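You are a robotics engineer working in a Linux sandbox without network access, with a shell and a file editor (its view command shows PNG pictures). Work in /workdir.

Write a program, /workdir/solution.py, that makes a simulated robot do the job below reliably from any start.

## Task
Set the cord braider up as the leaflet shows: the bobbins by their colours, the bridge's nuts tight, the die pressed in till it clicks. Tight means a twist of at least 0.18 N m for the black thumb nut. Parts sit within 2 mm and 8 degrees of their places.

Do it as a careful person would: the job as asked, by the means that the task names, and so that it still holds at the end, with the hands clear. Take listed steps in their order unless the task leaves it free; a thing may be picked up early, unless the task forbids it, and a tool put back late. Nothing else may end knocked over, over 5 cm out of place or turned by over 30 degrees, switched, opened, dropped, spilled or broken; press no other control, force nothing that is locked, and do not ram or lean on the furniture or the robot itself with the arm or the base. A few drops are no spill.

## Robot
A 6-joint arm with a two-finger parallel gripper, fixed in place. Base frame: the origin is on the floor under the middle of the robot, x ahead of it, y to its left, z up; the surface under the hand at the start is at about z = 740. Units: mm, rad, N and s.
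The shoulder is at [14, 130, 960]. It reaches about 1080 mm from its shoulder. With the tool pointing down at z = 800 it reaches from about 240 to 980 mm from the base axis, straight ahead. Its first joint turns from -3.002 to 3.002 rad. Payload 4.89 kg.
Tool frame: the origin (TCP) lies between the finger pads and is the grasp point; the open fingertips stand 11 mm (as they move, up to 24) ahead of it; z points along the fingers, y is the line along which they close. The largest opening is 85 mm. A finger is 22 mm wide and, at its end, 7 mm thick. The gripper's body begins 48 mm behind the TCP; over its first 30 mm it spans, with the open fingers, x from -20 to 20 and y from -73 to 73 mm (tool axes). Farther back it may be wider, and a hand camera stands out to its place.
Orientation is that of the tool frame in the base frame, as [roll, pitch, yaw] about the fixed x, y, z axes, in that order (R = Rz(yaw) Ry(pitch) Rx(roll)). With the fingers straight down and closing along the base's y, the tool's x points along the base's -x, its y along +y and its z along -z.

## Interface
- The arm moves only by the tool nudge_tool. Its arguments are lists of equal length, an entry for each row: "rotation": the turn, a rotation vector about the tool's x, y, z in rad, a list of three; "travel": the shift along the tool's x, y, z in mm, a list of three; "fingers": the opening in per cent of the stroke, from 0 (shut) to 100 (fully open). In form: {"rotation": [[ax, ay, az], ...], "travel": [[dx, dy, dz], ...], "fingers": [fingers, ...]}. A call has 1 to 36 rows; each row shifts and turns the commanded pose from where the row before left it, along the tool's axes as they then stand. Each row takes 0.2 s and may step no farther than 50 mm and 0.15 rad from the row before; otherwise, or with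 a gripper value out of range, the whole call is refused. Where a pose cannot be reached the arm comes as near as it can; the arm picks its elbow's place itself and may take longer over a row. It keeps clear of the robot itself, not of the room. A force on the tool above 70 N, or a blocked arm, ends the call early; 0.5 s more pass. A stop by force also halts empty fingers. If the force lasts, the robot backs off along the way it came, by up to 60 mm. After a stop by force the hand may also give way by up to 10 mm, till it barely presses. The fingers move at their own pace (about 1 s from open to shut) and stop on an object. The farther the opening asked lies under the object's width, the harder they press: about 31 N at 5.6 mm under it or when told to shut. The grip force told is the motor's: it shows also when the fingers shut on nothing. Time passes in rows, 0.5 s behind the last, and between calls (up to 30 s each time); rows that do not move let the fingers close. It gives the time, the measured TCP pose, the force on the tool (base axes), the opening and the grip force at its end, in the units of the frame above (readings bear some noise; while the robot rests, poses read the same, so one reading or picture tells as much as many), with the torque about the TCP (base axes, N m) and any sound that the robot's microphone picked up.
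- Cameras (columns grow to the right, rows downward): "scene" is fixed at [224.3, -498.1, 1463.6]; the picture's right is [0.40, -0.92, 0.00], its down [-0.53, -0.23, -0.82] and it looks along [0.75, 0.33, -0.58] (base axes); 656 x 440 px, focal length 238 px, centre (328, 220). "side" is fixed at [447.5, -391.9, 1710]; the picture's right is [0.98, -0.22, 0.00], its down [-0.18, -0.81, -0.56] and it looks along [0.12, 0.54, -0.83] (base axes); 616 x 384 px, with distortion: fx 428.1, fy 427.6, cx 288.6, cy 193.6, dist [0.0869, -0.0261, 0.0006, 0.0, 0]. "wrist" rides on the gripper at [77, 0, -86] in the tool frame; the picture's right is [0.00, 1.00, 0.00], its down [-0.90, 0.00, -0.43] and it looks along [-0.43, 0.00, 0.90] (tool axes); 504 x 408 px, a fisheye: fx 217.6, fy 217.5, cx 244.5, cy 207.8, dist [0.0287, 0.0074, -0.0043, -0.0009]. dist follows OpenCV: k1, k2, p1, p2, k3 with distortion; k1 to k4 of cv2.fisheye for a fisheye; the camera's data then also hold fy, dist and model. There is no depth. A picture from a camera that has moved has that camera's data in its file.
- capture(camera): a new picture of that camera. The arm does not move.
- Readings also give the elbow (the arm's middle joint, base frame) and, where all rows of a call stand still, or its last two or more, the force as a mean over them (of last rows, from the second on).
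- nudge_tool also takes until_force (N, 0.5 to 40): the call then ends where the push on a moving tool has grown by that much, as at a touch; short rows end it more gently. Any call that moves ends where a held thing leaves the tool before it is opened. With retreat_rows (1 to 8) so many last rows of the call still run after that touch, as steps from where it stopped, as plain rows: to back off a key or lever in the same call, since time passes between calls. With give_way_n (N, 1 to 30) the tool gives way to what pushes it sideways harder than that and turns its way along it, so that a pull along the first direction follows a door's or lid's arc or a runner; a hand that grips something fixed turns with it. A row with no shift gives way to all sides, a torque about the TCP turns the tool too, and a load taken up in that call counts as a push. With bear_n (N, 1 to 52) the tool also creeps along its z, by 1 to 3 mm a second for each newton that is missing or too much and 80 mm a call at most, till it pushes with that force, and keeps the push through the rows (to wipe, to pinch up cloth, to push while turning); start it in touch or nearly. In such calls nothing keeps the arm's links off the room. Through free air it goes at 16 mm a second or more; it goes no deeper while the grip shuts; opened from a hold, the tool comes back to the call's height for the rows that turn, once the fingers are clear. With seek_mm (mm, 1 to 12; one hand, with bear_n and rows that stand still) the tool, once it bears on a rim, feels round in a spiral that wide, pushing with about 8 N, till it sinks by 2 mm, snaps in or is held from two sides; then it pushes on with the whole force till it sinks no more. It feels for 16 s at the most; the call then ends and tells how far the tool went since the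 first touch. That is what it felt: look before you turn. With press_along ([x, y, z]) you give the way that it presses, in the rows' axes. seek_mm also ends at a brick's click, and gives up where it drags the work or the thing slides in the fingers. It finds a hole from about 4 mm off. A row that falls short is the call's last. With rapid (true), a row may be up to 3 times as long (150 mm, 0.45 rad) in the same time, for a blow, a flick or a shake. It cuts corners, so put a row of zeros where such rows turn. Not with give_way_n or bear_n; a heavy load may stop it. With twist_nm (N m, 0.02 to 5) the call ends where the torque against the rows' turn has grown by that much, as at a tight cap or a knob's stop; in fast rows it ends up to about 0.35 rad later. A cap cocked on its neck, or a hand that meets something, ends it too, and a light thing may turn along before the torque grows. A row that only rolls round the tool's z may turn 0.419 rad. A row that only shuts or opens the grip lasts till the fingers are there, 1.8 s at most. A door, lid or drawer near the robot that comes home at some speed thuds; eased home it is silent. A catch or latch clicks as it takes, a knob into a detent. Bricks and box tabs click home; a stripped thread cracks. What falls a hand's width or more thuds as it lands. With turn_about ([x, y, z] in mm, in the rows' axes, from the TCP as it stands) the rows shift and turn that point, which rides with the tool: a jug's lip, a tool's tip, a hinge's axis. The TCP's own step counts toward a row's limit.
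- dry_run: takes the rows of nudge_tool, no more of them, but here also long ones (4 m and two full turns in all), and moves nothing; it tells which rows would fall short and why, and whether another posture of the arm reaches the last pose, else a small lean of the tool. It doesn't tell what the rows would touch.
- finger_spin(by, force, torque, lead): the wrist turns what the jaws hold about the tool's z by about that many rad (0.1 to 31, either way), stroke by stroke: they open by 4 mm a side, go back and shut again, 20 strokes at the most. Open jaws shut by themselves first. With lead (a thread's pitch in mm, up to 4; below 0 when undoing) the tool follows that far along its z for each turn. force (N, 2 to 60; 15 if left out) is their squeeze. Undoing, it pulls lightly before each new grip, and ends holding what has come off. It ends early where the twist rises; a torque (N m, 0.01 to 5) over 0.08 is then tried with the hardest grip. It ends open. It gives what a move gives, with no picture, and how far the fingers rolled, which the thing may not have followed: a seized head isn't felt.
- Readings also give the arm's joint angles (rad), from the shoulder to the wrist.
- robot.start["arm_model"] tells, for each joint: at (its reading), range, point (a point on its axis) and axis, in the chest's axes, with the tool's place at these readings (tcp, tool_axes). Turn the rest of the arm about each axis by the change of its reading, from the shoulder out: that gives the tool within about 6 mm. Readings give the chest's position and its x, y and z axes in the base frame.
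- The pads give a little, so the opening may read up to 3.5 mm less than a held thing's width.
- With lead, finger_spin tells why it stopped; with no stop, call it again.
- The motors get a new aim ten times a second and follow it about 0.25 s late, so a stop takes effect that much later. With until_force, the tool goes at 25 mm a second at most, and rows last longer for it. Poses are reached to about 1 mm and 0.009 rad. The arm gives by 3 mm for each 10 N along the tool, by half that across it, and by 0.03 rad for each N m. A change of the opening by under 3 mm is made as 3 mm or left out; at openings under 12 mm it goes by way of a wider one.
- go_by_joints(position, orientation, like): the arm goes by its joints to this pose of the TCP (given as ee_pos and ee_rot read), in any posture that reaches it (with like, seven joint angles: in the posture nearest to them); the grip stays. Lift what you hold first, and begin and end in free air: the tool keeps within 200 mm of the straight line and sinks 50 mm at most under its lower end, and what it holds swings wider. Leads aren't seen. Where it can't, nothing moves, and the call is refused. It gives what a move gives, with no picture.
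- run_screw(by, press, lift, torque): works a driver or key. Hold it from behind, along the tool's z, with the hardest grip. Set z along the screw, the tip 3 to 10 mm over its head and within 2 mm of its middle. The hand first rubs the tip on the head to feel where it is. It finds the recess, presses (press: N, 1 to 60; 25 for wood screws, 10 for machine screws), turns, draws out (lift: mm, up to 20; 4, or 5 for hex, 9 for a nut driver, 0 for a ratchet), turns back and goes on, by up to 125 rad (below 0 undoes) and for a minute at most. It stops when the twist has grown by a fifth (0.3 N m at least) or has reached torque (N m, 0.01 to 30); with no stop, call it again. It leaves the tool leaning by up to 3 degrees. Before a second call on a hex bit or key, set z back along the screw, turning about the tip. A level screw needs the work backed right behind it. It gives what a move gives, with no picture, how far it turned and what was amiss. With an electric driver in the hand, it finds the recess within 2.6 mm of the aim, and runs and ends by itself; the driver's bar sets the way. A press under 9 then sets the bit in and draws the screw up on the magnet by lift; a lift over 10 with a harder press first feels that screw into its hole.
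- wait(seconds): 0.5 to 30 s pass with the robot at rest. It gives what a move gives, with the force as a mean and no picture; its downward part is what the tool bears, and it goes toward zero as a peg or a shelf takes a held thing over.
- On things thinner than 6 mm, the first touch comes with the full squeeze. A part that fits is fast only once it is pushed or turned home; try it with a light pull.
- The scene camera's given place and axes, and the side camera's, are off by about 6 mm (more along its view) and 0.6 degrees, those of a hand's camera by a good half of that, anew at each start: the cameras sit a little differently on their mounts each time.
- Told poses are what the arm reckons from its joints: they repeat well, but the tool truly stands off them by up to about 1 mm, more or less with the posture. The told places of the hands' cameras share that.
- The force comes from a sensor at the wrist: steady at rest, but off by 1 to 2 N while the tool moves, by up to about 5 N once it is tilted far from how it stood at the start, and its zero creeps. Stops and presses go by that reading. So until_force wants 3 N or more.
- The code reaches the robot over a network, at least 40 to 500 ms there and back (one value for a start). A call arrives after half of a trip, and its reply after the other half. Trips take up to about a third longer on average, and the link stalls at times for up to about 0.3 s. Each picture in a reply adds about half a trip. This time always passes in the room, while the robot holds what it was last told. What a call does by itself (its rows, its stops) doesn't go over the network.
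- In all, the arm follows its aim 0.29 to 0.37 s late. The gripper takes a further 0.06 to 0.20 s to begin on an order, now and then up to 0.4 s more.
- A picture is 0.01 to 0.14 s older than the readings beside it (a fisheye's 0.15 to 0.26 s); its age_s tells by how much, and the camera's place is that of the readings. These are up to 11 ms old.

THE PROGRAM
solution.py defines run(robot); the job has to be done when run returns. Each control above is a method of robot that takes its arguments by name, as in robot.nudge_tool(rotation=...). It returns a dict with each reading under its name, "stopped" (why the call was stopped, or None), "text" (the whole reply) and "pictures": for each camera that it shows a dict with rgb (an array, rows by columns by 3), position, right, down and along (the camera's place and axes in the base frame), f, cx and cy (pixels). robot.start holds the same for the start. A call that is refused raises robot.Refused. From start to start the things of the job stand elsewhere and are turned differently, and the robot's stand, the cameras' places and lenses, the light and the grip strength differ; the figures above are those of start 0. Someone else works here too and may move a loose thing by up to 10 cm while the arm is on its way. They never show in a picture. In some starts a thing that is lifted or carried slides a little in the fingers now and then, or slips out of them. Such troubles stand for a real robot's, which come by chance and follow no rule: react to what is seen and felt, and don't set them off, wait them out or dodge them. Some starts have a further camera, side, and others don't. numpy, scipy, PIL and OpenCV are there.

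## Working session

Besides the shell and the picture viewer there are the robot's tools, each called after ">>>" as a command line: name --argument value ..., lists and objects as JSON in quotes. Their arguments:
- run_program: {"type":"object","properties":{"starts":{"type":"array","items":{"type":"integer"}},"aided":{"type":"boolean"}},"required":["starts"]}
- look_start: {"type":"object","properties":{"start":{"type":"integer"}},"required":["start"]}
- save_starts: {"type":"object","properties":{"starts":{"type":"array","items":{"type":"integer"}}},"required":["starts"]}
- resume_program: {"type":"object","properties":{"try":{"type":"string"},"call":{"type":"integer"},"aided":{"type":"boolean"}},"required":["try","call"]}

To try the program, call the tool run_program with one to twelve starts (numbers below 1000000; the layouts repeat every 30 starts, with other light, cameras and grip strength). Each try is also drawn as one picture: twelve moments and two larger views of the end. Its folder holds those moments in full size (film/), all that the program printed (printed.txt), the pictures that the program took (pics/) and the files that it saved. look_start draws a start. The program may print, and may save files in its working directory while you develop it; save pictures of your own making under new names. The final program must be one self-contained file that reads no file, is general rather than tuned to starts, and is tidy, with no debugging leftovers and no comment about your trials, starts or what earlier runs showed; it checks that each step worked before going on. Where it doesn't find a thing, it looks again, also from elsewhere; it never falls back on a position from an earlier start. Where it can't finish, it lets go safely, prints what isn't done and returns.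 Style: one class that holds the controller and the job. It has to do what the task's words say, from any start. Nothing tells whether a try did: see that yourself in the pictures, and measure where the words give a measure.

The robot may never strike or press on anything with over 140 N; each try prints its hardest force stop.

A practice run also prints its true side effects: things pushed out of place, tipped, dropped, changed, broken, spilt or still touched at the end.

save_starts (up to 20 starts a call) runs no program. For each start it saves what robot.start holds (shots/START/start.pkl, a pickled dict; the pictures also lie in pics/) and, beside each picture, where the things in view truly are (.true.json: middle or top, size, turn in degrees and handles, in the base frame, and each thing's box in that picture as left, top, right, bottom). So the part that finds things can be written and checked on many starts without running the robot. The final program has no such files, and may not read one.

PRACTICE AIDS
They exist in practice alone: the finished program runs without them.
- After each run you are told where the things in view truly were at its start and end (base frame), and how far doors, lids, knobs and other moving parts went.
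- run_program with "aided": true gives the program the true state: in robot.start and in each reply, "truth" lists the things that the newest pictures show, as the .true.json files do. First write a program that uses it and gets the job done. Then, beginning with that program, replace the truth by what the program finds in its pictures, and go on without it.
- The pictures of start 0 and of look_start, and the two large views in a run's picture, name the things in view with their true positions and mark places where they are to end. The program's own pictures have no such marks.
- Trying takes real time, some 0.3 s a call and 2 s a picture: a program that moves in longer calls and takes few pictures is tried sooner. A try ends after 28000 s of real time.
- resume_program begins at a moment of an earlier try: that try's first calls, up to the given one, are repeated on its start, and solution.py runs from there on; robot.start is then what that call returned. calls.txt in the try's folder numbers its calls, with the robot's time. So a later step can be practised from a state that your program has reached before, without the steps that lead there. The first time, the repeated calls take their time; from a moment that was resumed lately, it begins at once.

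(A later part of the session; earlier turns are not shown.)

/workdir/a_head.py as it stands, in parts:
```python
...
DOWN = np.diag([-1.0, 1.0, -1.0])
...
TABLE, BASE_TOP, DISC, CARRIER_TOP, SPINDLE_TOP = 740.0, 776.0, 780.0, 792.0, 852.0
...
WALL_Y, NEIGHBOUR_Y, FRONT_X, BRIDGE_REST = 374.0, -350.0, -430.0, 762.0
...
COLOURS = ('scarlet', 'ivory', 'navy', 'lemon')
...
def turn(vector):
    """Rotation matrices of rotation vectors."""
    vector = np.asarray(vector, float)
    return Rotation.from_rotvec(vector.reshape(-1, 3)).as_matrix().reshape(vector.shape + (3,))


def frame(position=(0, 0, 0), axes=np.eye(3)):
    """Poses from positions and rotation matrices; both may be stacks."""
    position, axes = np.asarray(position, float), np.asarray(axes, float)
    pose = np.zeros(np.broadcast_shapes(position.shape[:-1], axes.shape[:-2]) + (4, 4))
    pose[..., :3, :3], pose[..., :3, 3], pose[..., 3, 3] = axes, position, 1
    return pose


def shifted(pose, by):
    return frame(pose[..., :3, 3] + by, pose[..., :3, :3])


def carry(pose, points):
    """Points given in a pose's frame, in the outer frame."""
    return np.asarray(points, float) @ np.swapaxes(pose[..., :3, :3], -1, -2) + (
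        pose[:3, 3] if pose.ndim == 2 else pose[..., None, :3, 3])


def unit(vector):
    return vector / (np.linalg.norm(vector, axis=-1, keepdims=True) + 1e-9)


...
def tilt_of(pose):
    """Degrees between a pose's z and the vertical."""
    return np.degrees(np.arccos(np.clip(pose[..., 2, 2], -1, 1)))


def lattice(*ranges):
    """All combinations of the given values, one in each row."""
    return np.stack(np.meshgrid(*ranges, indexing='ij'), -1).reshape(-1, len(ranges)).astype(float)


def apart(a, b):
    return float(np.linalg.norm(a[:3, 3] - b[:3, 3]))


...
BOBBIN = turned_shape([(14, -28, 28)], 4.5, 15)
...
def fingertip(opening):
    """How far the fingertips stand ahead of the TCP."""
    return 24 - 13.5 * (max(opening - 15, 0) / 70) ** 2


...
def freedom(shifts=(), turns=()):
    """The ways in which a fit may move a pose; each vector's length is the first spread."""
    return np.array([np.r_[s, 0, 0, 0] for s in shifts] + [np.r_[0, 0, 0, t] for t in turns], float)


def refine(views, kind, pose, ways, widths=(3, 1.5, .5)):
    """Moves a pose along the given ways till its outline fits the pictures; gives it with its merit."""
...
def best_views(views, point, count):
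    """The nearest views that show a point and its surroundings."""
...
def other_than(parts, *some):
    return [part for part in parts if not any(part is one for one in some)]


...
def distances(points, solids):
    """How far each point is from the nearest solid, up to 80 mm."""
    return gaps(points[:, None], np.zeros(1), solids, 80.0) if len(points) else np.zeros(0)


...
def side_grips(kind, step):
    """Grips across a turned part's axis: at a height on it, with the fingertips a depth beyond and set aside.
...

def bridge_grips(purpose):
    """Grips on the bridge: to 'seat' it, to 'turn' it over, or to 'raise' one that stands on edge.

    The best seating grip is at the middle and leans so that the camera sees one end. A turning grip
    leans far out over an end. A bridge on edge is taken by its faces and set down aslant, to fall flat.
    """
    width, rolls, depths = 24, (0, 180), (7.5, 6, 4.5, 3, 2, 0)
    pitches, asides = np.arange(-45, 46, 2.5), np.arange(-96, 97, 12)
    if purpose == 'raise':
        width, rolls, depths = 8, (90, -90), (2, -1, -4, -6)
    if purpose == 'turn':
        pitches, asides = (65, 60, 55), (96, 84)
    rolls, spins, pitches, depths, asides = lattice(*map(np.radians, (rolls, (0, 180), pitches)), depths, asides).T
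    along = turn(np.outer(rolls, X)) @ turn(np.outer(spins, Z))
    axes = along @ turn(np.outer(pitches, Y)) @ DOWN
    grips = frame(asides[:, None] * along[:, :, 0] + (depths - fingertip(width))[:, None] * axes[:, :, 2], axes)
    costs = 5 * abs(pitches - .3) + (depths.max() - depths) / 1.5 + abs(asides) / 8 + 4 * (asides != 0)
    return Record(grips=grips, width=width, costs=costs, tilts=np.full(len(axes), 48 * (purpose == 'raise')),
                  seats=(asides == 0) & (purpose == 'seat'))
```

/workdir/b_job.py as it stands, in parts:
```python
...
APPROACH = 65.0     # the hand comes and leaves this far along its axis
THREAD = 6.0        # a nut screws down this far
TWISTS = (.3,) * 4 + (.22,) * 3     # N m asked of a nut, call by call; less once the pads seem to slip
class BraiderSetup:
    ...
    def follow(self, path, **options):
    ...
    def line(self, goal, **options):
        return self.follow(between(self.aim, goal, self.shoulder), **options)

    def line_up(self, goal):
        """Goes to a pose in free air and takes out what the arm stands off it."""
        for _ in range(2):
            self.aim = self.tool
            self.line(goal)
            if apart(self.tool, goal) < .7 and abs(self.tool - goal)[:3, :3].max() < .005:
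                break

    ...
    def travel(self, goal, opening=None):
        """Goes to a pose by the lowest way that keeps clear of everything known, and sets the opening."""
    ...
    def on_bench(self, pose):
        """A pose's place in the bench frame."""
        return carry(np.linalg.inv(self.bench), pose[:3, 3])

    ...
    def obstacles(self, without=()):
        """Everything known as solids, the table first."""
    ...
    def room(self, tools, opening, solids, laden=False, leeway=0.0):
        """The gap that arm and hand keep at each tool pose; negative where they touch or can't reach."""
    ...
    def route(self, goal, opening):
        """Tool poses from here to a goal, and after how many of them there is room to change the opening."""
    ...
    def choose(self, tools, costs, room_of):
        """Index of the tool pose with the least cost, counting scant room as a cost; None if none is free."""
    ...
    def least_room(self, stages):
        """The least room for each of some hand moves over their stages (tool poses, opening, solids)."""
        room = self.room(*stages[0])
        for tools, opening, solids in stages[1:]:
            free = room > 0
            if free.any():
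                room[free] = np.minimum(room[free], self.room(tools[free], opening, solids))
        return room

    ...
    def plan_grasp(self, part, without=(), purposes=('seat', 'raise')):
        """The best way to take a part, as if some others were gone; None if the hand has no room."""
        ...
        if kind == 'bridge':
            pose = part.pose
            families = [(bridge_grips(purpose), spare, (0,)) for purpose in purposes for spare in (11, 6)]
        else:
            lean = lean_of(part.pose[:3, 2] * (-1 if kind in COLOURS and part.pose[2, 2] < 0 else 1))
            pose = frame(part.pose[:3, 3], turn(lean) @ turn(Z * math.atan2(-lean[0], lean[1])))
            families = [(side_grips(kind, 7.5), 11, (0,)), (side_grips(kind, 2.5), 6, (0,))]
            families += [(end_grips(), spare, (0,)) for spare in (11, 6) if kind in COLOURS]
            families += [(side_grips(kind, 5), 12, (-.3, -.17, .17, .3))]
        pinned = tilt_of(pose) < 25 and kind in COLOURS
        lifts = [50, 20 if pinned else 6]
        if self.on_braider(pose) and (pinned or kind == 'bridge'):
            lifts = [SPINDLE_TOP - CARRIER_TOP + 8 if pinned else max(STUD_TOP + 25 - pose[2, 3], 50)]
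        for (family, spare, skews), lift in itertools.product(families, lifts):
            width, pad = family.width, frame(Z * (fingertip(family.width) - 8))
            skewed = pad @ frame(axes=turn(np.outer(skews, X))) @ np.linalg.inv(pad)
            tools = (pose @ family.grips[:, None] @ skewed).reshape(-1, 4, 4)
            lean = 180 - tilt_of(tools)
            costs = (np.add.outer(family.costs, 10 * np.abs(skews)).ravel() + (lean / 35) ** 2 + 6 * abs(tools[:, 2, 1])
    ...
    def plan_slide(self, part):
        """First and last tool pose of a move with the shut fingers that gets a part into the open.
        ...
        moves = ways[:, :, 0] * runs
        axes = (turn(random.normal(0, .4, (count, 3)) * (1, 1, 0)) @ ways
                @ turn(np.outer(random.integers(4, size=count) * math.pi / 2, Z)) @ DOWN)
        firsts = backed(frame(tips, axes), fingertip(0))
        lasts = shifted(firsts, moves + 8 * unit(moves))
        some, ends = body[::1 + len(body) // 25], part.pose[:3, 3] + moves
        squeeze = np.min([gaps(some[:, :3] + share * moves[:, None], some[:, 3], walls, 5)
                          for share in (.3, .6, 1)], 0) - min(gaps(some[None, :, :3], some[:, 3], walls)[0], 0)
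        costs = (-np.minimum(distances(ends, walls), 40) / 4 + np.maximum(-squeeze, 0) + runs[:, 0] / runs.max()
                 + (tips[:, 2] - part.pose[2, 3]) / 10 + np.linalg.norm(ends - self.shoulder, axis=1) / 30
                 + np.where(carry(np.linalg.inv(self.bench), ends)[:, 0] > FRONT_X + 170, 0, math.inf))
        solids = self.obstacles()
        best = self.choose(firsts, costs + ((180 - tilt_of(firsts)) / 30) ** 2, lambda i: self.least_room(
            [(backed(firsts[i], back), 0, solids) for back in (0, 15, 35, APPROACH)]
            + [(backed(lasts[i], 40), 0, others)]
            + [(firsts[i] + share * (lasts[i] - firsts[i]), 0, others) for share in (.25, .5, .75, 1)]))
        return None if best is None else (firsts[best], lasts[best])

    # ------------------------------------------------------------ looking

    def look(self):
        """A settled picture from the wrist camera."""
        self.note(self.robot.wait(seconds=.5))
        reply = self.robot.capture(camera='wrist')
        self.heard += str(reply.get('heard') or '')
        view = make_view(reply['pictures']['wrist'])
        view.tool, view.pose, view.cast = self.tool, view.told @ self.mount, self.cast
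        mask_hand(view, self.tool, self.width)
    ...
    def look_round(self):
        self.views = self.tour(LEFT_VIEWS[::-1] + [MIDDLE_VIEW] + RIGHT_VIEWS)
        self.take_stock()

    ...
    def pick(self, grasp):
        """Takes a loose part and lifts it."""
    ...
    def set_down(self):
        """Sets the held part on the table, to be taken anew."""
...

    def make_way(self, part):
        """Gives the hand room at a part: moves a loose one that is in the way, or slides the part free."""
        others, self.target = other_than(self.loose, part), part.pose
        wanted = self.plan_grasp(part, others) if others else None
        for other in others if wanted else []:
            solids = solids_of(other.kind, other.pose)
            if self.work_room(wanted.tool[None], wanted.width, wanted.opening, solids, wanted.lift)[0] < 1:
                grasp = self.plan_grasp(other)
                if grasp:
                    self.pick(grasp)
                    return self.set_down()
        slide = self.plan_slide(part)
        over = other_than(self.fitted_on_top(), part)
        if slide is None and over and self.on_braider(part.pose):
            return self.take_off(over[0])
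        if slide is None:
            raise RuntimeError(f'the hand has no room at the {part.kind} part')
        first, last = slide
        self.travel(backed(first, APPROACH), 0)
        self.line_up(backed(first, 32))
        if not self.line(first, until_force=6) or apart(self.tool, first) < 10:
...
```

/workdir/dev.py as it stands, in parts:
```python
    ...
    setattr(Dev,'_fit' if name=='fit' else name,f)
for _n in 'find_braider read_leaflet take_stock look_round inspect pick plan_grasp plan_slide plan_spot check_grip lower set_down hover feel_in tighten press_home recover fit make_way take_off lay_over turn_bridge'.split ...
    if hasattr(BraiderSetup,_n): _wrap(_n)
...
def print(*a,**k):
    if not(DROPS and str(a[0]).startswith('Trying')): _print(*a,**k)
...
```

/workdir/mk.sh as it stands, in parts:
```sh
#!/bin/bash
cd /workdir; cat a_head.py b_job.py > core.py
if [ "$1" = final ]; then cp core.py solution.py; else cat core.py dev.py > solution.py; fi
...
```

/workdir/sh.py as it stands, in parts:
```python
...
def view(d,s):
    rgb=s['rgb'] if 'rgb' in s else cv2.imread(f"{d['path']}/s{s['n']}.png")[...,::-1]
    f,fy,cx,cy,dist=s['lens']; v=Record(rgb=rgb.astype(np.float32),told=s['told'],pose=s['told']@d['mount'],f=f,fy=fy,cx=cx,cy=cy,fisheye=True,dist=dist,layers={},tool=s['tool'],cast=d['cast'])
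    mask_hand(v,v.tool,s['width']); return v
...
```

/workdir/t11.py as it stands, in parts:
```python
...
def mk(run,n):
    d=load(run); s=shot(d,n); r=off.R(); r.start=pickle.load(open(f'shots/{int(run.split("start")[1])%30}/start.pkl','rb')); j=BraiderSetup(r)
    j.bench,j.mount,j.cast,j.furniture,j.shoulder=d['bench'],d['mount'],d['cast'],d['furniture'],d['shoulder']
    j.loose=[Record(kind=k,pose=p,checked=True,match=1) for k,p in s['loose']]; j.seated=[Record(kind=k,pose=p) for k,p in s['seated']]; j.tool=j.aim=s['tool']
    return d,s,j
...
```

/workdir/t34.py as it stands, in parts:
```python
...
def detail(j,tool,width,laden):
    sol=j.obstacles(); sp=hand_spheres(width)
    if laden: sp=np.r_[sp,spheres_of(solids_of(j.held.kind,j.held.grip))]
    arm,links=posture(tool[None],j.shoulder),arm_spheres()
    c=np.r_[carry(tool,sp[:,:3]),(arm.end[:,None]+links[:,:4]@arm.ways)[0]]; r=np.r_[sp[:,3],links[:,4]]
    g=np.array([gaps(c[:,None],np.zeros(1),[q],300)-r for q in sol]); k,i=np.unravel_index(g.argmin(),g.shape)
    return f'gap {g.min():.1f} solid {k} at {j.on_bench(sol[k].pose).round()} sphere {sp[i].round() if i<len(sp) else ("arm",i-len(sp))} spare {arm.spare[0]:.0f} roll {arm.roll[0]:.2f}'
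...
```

```bash
cd /workdir && cat res.py && python - <<'E'
s=open('a_head.py').read()
s=s.replace('''def bridge_grips(purpose):''','''def prod_grips():
    """Grips on a standing bobbin's top, so that it sticks far out ahead of the fingers."""
    width, axes = 2 * BOBBIN.radius, turn(np.outer(np.radians(np.arange(0, 360, 10)), Z)) @ DOWN
    return Record(grips=frame(Z * (BOBBIN.high - 12 + fingertip(width)), axes), costs=np.zeros(len(axes)),
                  tilts=np.zeros(len(axes)), width=width, seats=np.zeros(len(axes), bool))


def bridge_grips(purpose):''')
open('a_head.py','w').write(s)
s=open('b_job.py').read()
s=s.replace('''THREAD = 6.0 ''','''FAR = 1060.0        # beyond this from the shoulder the fingers hardly get round a part
THREAD = 6.0 ''')
s=s.replace('''        for tools, opening, solids in stages[1:]:
            free = room > 0
            if free.any():
                room[free] = np.minimum(room[free], self.room(tools[free], opening, solids))
''','''        for tools, *rest in stages[1:]:
            free = room > 0
            if free.any():
                room[free] = np.minimum(room[free], self.room(tools[free], *rest))
''')
s=s.replace('''over their stages (tool poses, opening, solids)."""''','''over their stages, each given as for room()."""''')
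s=s.replace('''            families += [(side_grips(kind, 5), 12, (-.3, -.17, .17, .3))]
''','''            families += [(side_grips(kind, 5), 12, (-.3, -.17, .17, .3))]
            families = [(prod_grips(), 11, (0,))] if 'prod' in purposes else families
''')
s=s.replace('''        costs = (-np.minimum(distances(ends, walls), 40) / 4 + np.maximum(-squeeze, 0) + runs[:, 0] / runs.max()
                 + (tips[:, 2] - part.pose[2, 3]) / 10 + np.linalg.norm(ends - self.shoulder, axis=1) / 30
                 + np.where(carry(np.linalg.inv(self.bench), ends)[:, 0] > FRONT_X + 170, 0, math.inf))
''','''        ranges = np.linalg.norm(ends - self.shoulder, axis=1)
        costs = (-np.minimum(distances(ends, walls), 40) / 4 + np.maximum(-squeeze, 0) + runs[:, 0] / runs.max()
                 + (tips[:, 2] - part.pose[2, 3]) / 10 + np.where(ranges < FAR, ranges / 30, math.inf)
                 + np.where(carry(np.linalg.inv(self.bench), ends)[:, 0] > FRONT_X + 170, 0, math.inf))
''')
s=s.replace('''    # ------------------------------------------------------------ looking
''','''    def plan_topple(self, part):
        """Tool poses that rock a standing bobbin toward the robot with the held one's rim on its top, and leave it."""
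        toward = unit((self.shoulder - part.pose[:3, 3]) * (1, 1, 0))
        overlaps, pitches, yaws, rolls = lattice((14, 11, 8, 5), np.radians(np.arange(22, 60, 3)),
                                                 np.radians(np.arange(-30, 31, 5)), np.radians((-90, 90))).T
        axes = (turn(np.outer(math.atan2(-toward[1], -toward[0]) + yaws, Z)) @ turn(np.outer(pitches - math.pi / 2, Y))
                @ DOWN @ turn(np.outer(rolls, Z)))
        ahead = axes[:, :, 2]
        rims = axes @ self.held.grip[:3, 3] + BOBBIN.high * ahead + BOBBIN.radius * unit(ahead * ahead[:, 2:] - Z)
        foot = part.pose[:3, 3] + BOBBIN.radius * toward + BOBBIN.low * Z
        tops = (BOBBIN.high - BOBBIN.low) * Z - np.outer(overlaps, toward)
        arcs = [foot + tops @ turn(np.cross(Z, toward) * angle).T for angle in np.radians(np.arange(0, 43, 3))]
        paths = frame(np.array([arcs[0] + 12 * Z, *arcs, arcs[-1] + 30 * (Z + toward)]) - rims, axes)
        stages = [(tools, self.held.width, self.obstacles([part]), True) for tools in paths[[0, 1, -2, -1]]]
        best = self.choose(paths[1], 2 * abs(yaws) - overlaps / 2,
                           lambda i: self.least_room([(tools[i], *rest) for tools, *rest in stages]))
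        return None if best is None else paths[:, best]

    # ------------------------------------------------------------ looking
''')
s=s.replace('''    def make_way(self, part):
        """Gives the hand room at a part: moves a loose one that is in the way, or slides the part free."""
''','''    def topple(self, part):
        """Tips a bobbin that stands out of the fingers' reach toward the robot, with another one as a prod."""
        views = best_views(self.views, part.pose[:3, 3], 4)
        standing = frame(np.r_[part.pose[:2, 3], TABLE - BOBBIN.low])
        part.pose = refine(views, part.kind, standing, freedom([6 * X, 6 * Y]), (6, 3, 1.5, .5))[0]
        prods = (self.plan_grasp(other, purposes=['prod']) for other in other_than(self.loose, part)
                 if other.kind in COLOURS and tilt_of(other.pose) < 10)
        grasp = next(filter(None, prods), None)
        if grasp is None:
            raise RuntimeError(f'the {part.kind} part is out of reach')
        self.pick(grasp)
        path = self.plan_topple(part)
        if path is None:
            raise RuntimeError(f'the {part.kind} part is out of reach')
        self.travel(path[0])
        self.line_up(path[0])
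        if self.follow(shifted(np.array([path[0]] * 20), np.outer(np.arange(-1, -21, -1), Z)), until_force=3):
            self.follow(shifted(path[1:-1], (self.aim - path[1])[:3, 3] - 1.5 * Z), until_force=20)
        self.line(path[-1], until_force=20)
        self.set_down()
        self.look_round()

    def make_way(self, part):
        """Gives the hand room at a part: moves a loose one that is in the way, or tips or slides the part free."""
''')
s=s.replace('''        slide = self.plan_slide(part)
''','''        if part.kind in COLOURS and abs(part.pose[2, 2]) > .8 and apart(part.pose, frame(self.shoulder)) > FAR:
            return self.topple(part)
        slide = self.plan_slide(part)
''')
open('b_job.py','w').write(s)
s=open('dev.py').read()
s=s.replace("take_off lay_over","take_off topple plan_topple lay_over")
open('dev.py','w').write(s)
E
./mk.sh; cat > t37.py <<'E'
from t11 import *
from t34 import detail
import time
for run,n,lo in (('043_start152',180,141),('043_start152',217,196),('022_start28',172,145),('022_start28',209,190)):
    d,s,j=mk(run,n); j.views=[view(d,q) for q in d['shots'] if lo<=q['n']<=n and 'tour' not in q['tag'] and q['tag'].endswith(('look_round','take_stock'))]
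    part=max([p for p in j.loose if p.kind=='navy'] or [None],key=lambda p:p and apart(p.pose,frame(j.shoulder)))
    if part is None: print(run,n,'none'); continue
    tr=[t for q in d['shots'] if q['n']>=lo for t in q['truth'] if t['name']=='navy bobbin' and np.hypot(t['centre'][0]-60,t['centre'][1])>1080][0]['centre']
    views=best_views(j.views,part.pose[:3,3],4); standing=frame(np.r_[part.pose[:2,3],TABLE-BOBBIN.low]); e0=part.pose[:3,3]-tr
    part.pose=refine(views,part.kind,standing,freedom([6*X,6*Y]),(6,3,1.5,.5))[0]; print(run,n,len(j.views),len(views),e0,part.pose[:3,3]-tr)
    gs=[j.plan_grasp(o,purposes=['prod']) for o in other_than(j.loose,part) if o.kind in COLOURS and tilt_of(o.pose)<10]; print([g is not None for g in gs])
    g=next(filter(None,gs)); j.held=Record(kind=g.part.kind,width=30,grip=g.grip,tilt=0); j.loose=other_than(j.loose,g.part); j.aim=j.tool=shifted(g.tool,50*Z)
    t=time.time(); P=j.plan_topple(part)
    if P is None: print('no plan'); continue
    for p in P[[0,1,-2,-1]]: print('  ',j.on_bench(p).round(),tilt_of(p).round(),detail(j,p,30,True))
    path,_=j.route(P[0],41); print(len(path),time.time()-t)
E
OMP_NUM_THREADS=1 python t37.py
```

```text
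# usage: res.py RUN CALL [last kind to fit] -> solution.py that resumes with that run's knowledge
import sys,pickle,subprocess,numpy as np,cv2,base64,zlib
subprocess.run('./mk.sh',shell=True)
R_,n=sys.argv[1],int(sys.argv[2]); upto=int(sys.argv[3]) if len(sys.argv)>3 else 12
from sh import *
d=load(R_); s=[s for s in d['shots'] if s['n']<=n][-1]
first=[q for q in d['shots'] if 'find_braider' in q['tag']]; s1=max(d['shots'],key=lambda q:len(q['loose']))
fv=[shaded(view(d,q),spheres_of(solids_of_parts([Record(kind=k,pose=p) for k,p in s1['loose']]))) for q in first]
fv=[{**vars(v),'layers':{},'rgb':v.rgb.astype(np.uint8),'clear':v.clear.astype(np.uint8)} for v in fv]
blob=base64.b64encode(zlib.compress(pickle.dumps(fv))).decode()
pat=[l for l in open(d['path']+'/log.txt') if 'read_leaflet ->' in l][0].split('(')[1].split(')')[0].split(', ')
L=lambda a:f'np.array({a.tolist()})'
open('solution.py','a').write(f'''
def run(robot):
    import zlib,base64
    j=Dev(_Spy(robot)); j.bench,j.mount,j.cast={L(d['bench'])},{L(d['mount'])},{L(d['cast'])}
    j.furniture={{{', '.join(f"'{k}':{L(v)}" for k,v in d['furniture'].items())}}}
    j.first_views=[Record(**dict(v,rgb=v['rgb'].astype(np.float32),clear=v['clear'].astype(np.float32))) for v in pickle.loads(zlib.decompress(base64.b64decode("{blob}")))]
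    j.opening=OPEN if j.width>80 else round(j.width)
    steps=j.steps({pat})
    done=[{', '.join(L(p) for k,p in s['seated'])}]
    j.seated=[Record(kind=k,pose=p,seat=p,match=1) for k,p in steps if any(apart(p,q)<3 for q in done)]
    try:
        j.recover(); j.look_round(); j.work_through(steps[:{upto}])
        print('done')
    except Exception: print(traceback.format_exc()[-600:]); j.robot.log(traceback.format_exc())
    j.dump(); print('calls',j.robot.n,'time',j.robot.t)
''')
043_start152 180 8 1 [ 0.32 -2.11  1.39] [-0.95 -0.84  0.  ]
[True]
no plan
043_start152 217 8 3 [-6.84  3.62  4.76] [-0.88 -0.62  0.  ]
[True]
no plan
022_start28 172 6 2 [ 1.79 -0.91  0.  ] [ 0.78 -1.19  0.  ]
[True, True]
no plan
022_start28 209 7 2 [ 1.91 -1.07  0.  ] [ 1.53 -1.22  0.  ]
[True, True]
no plan
```

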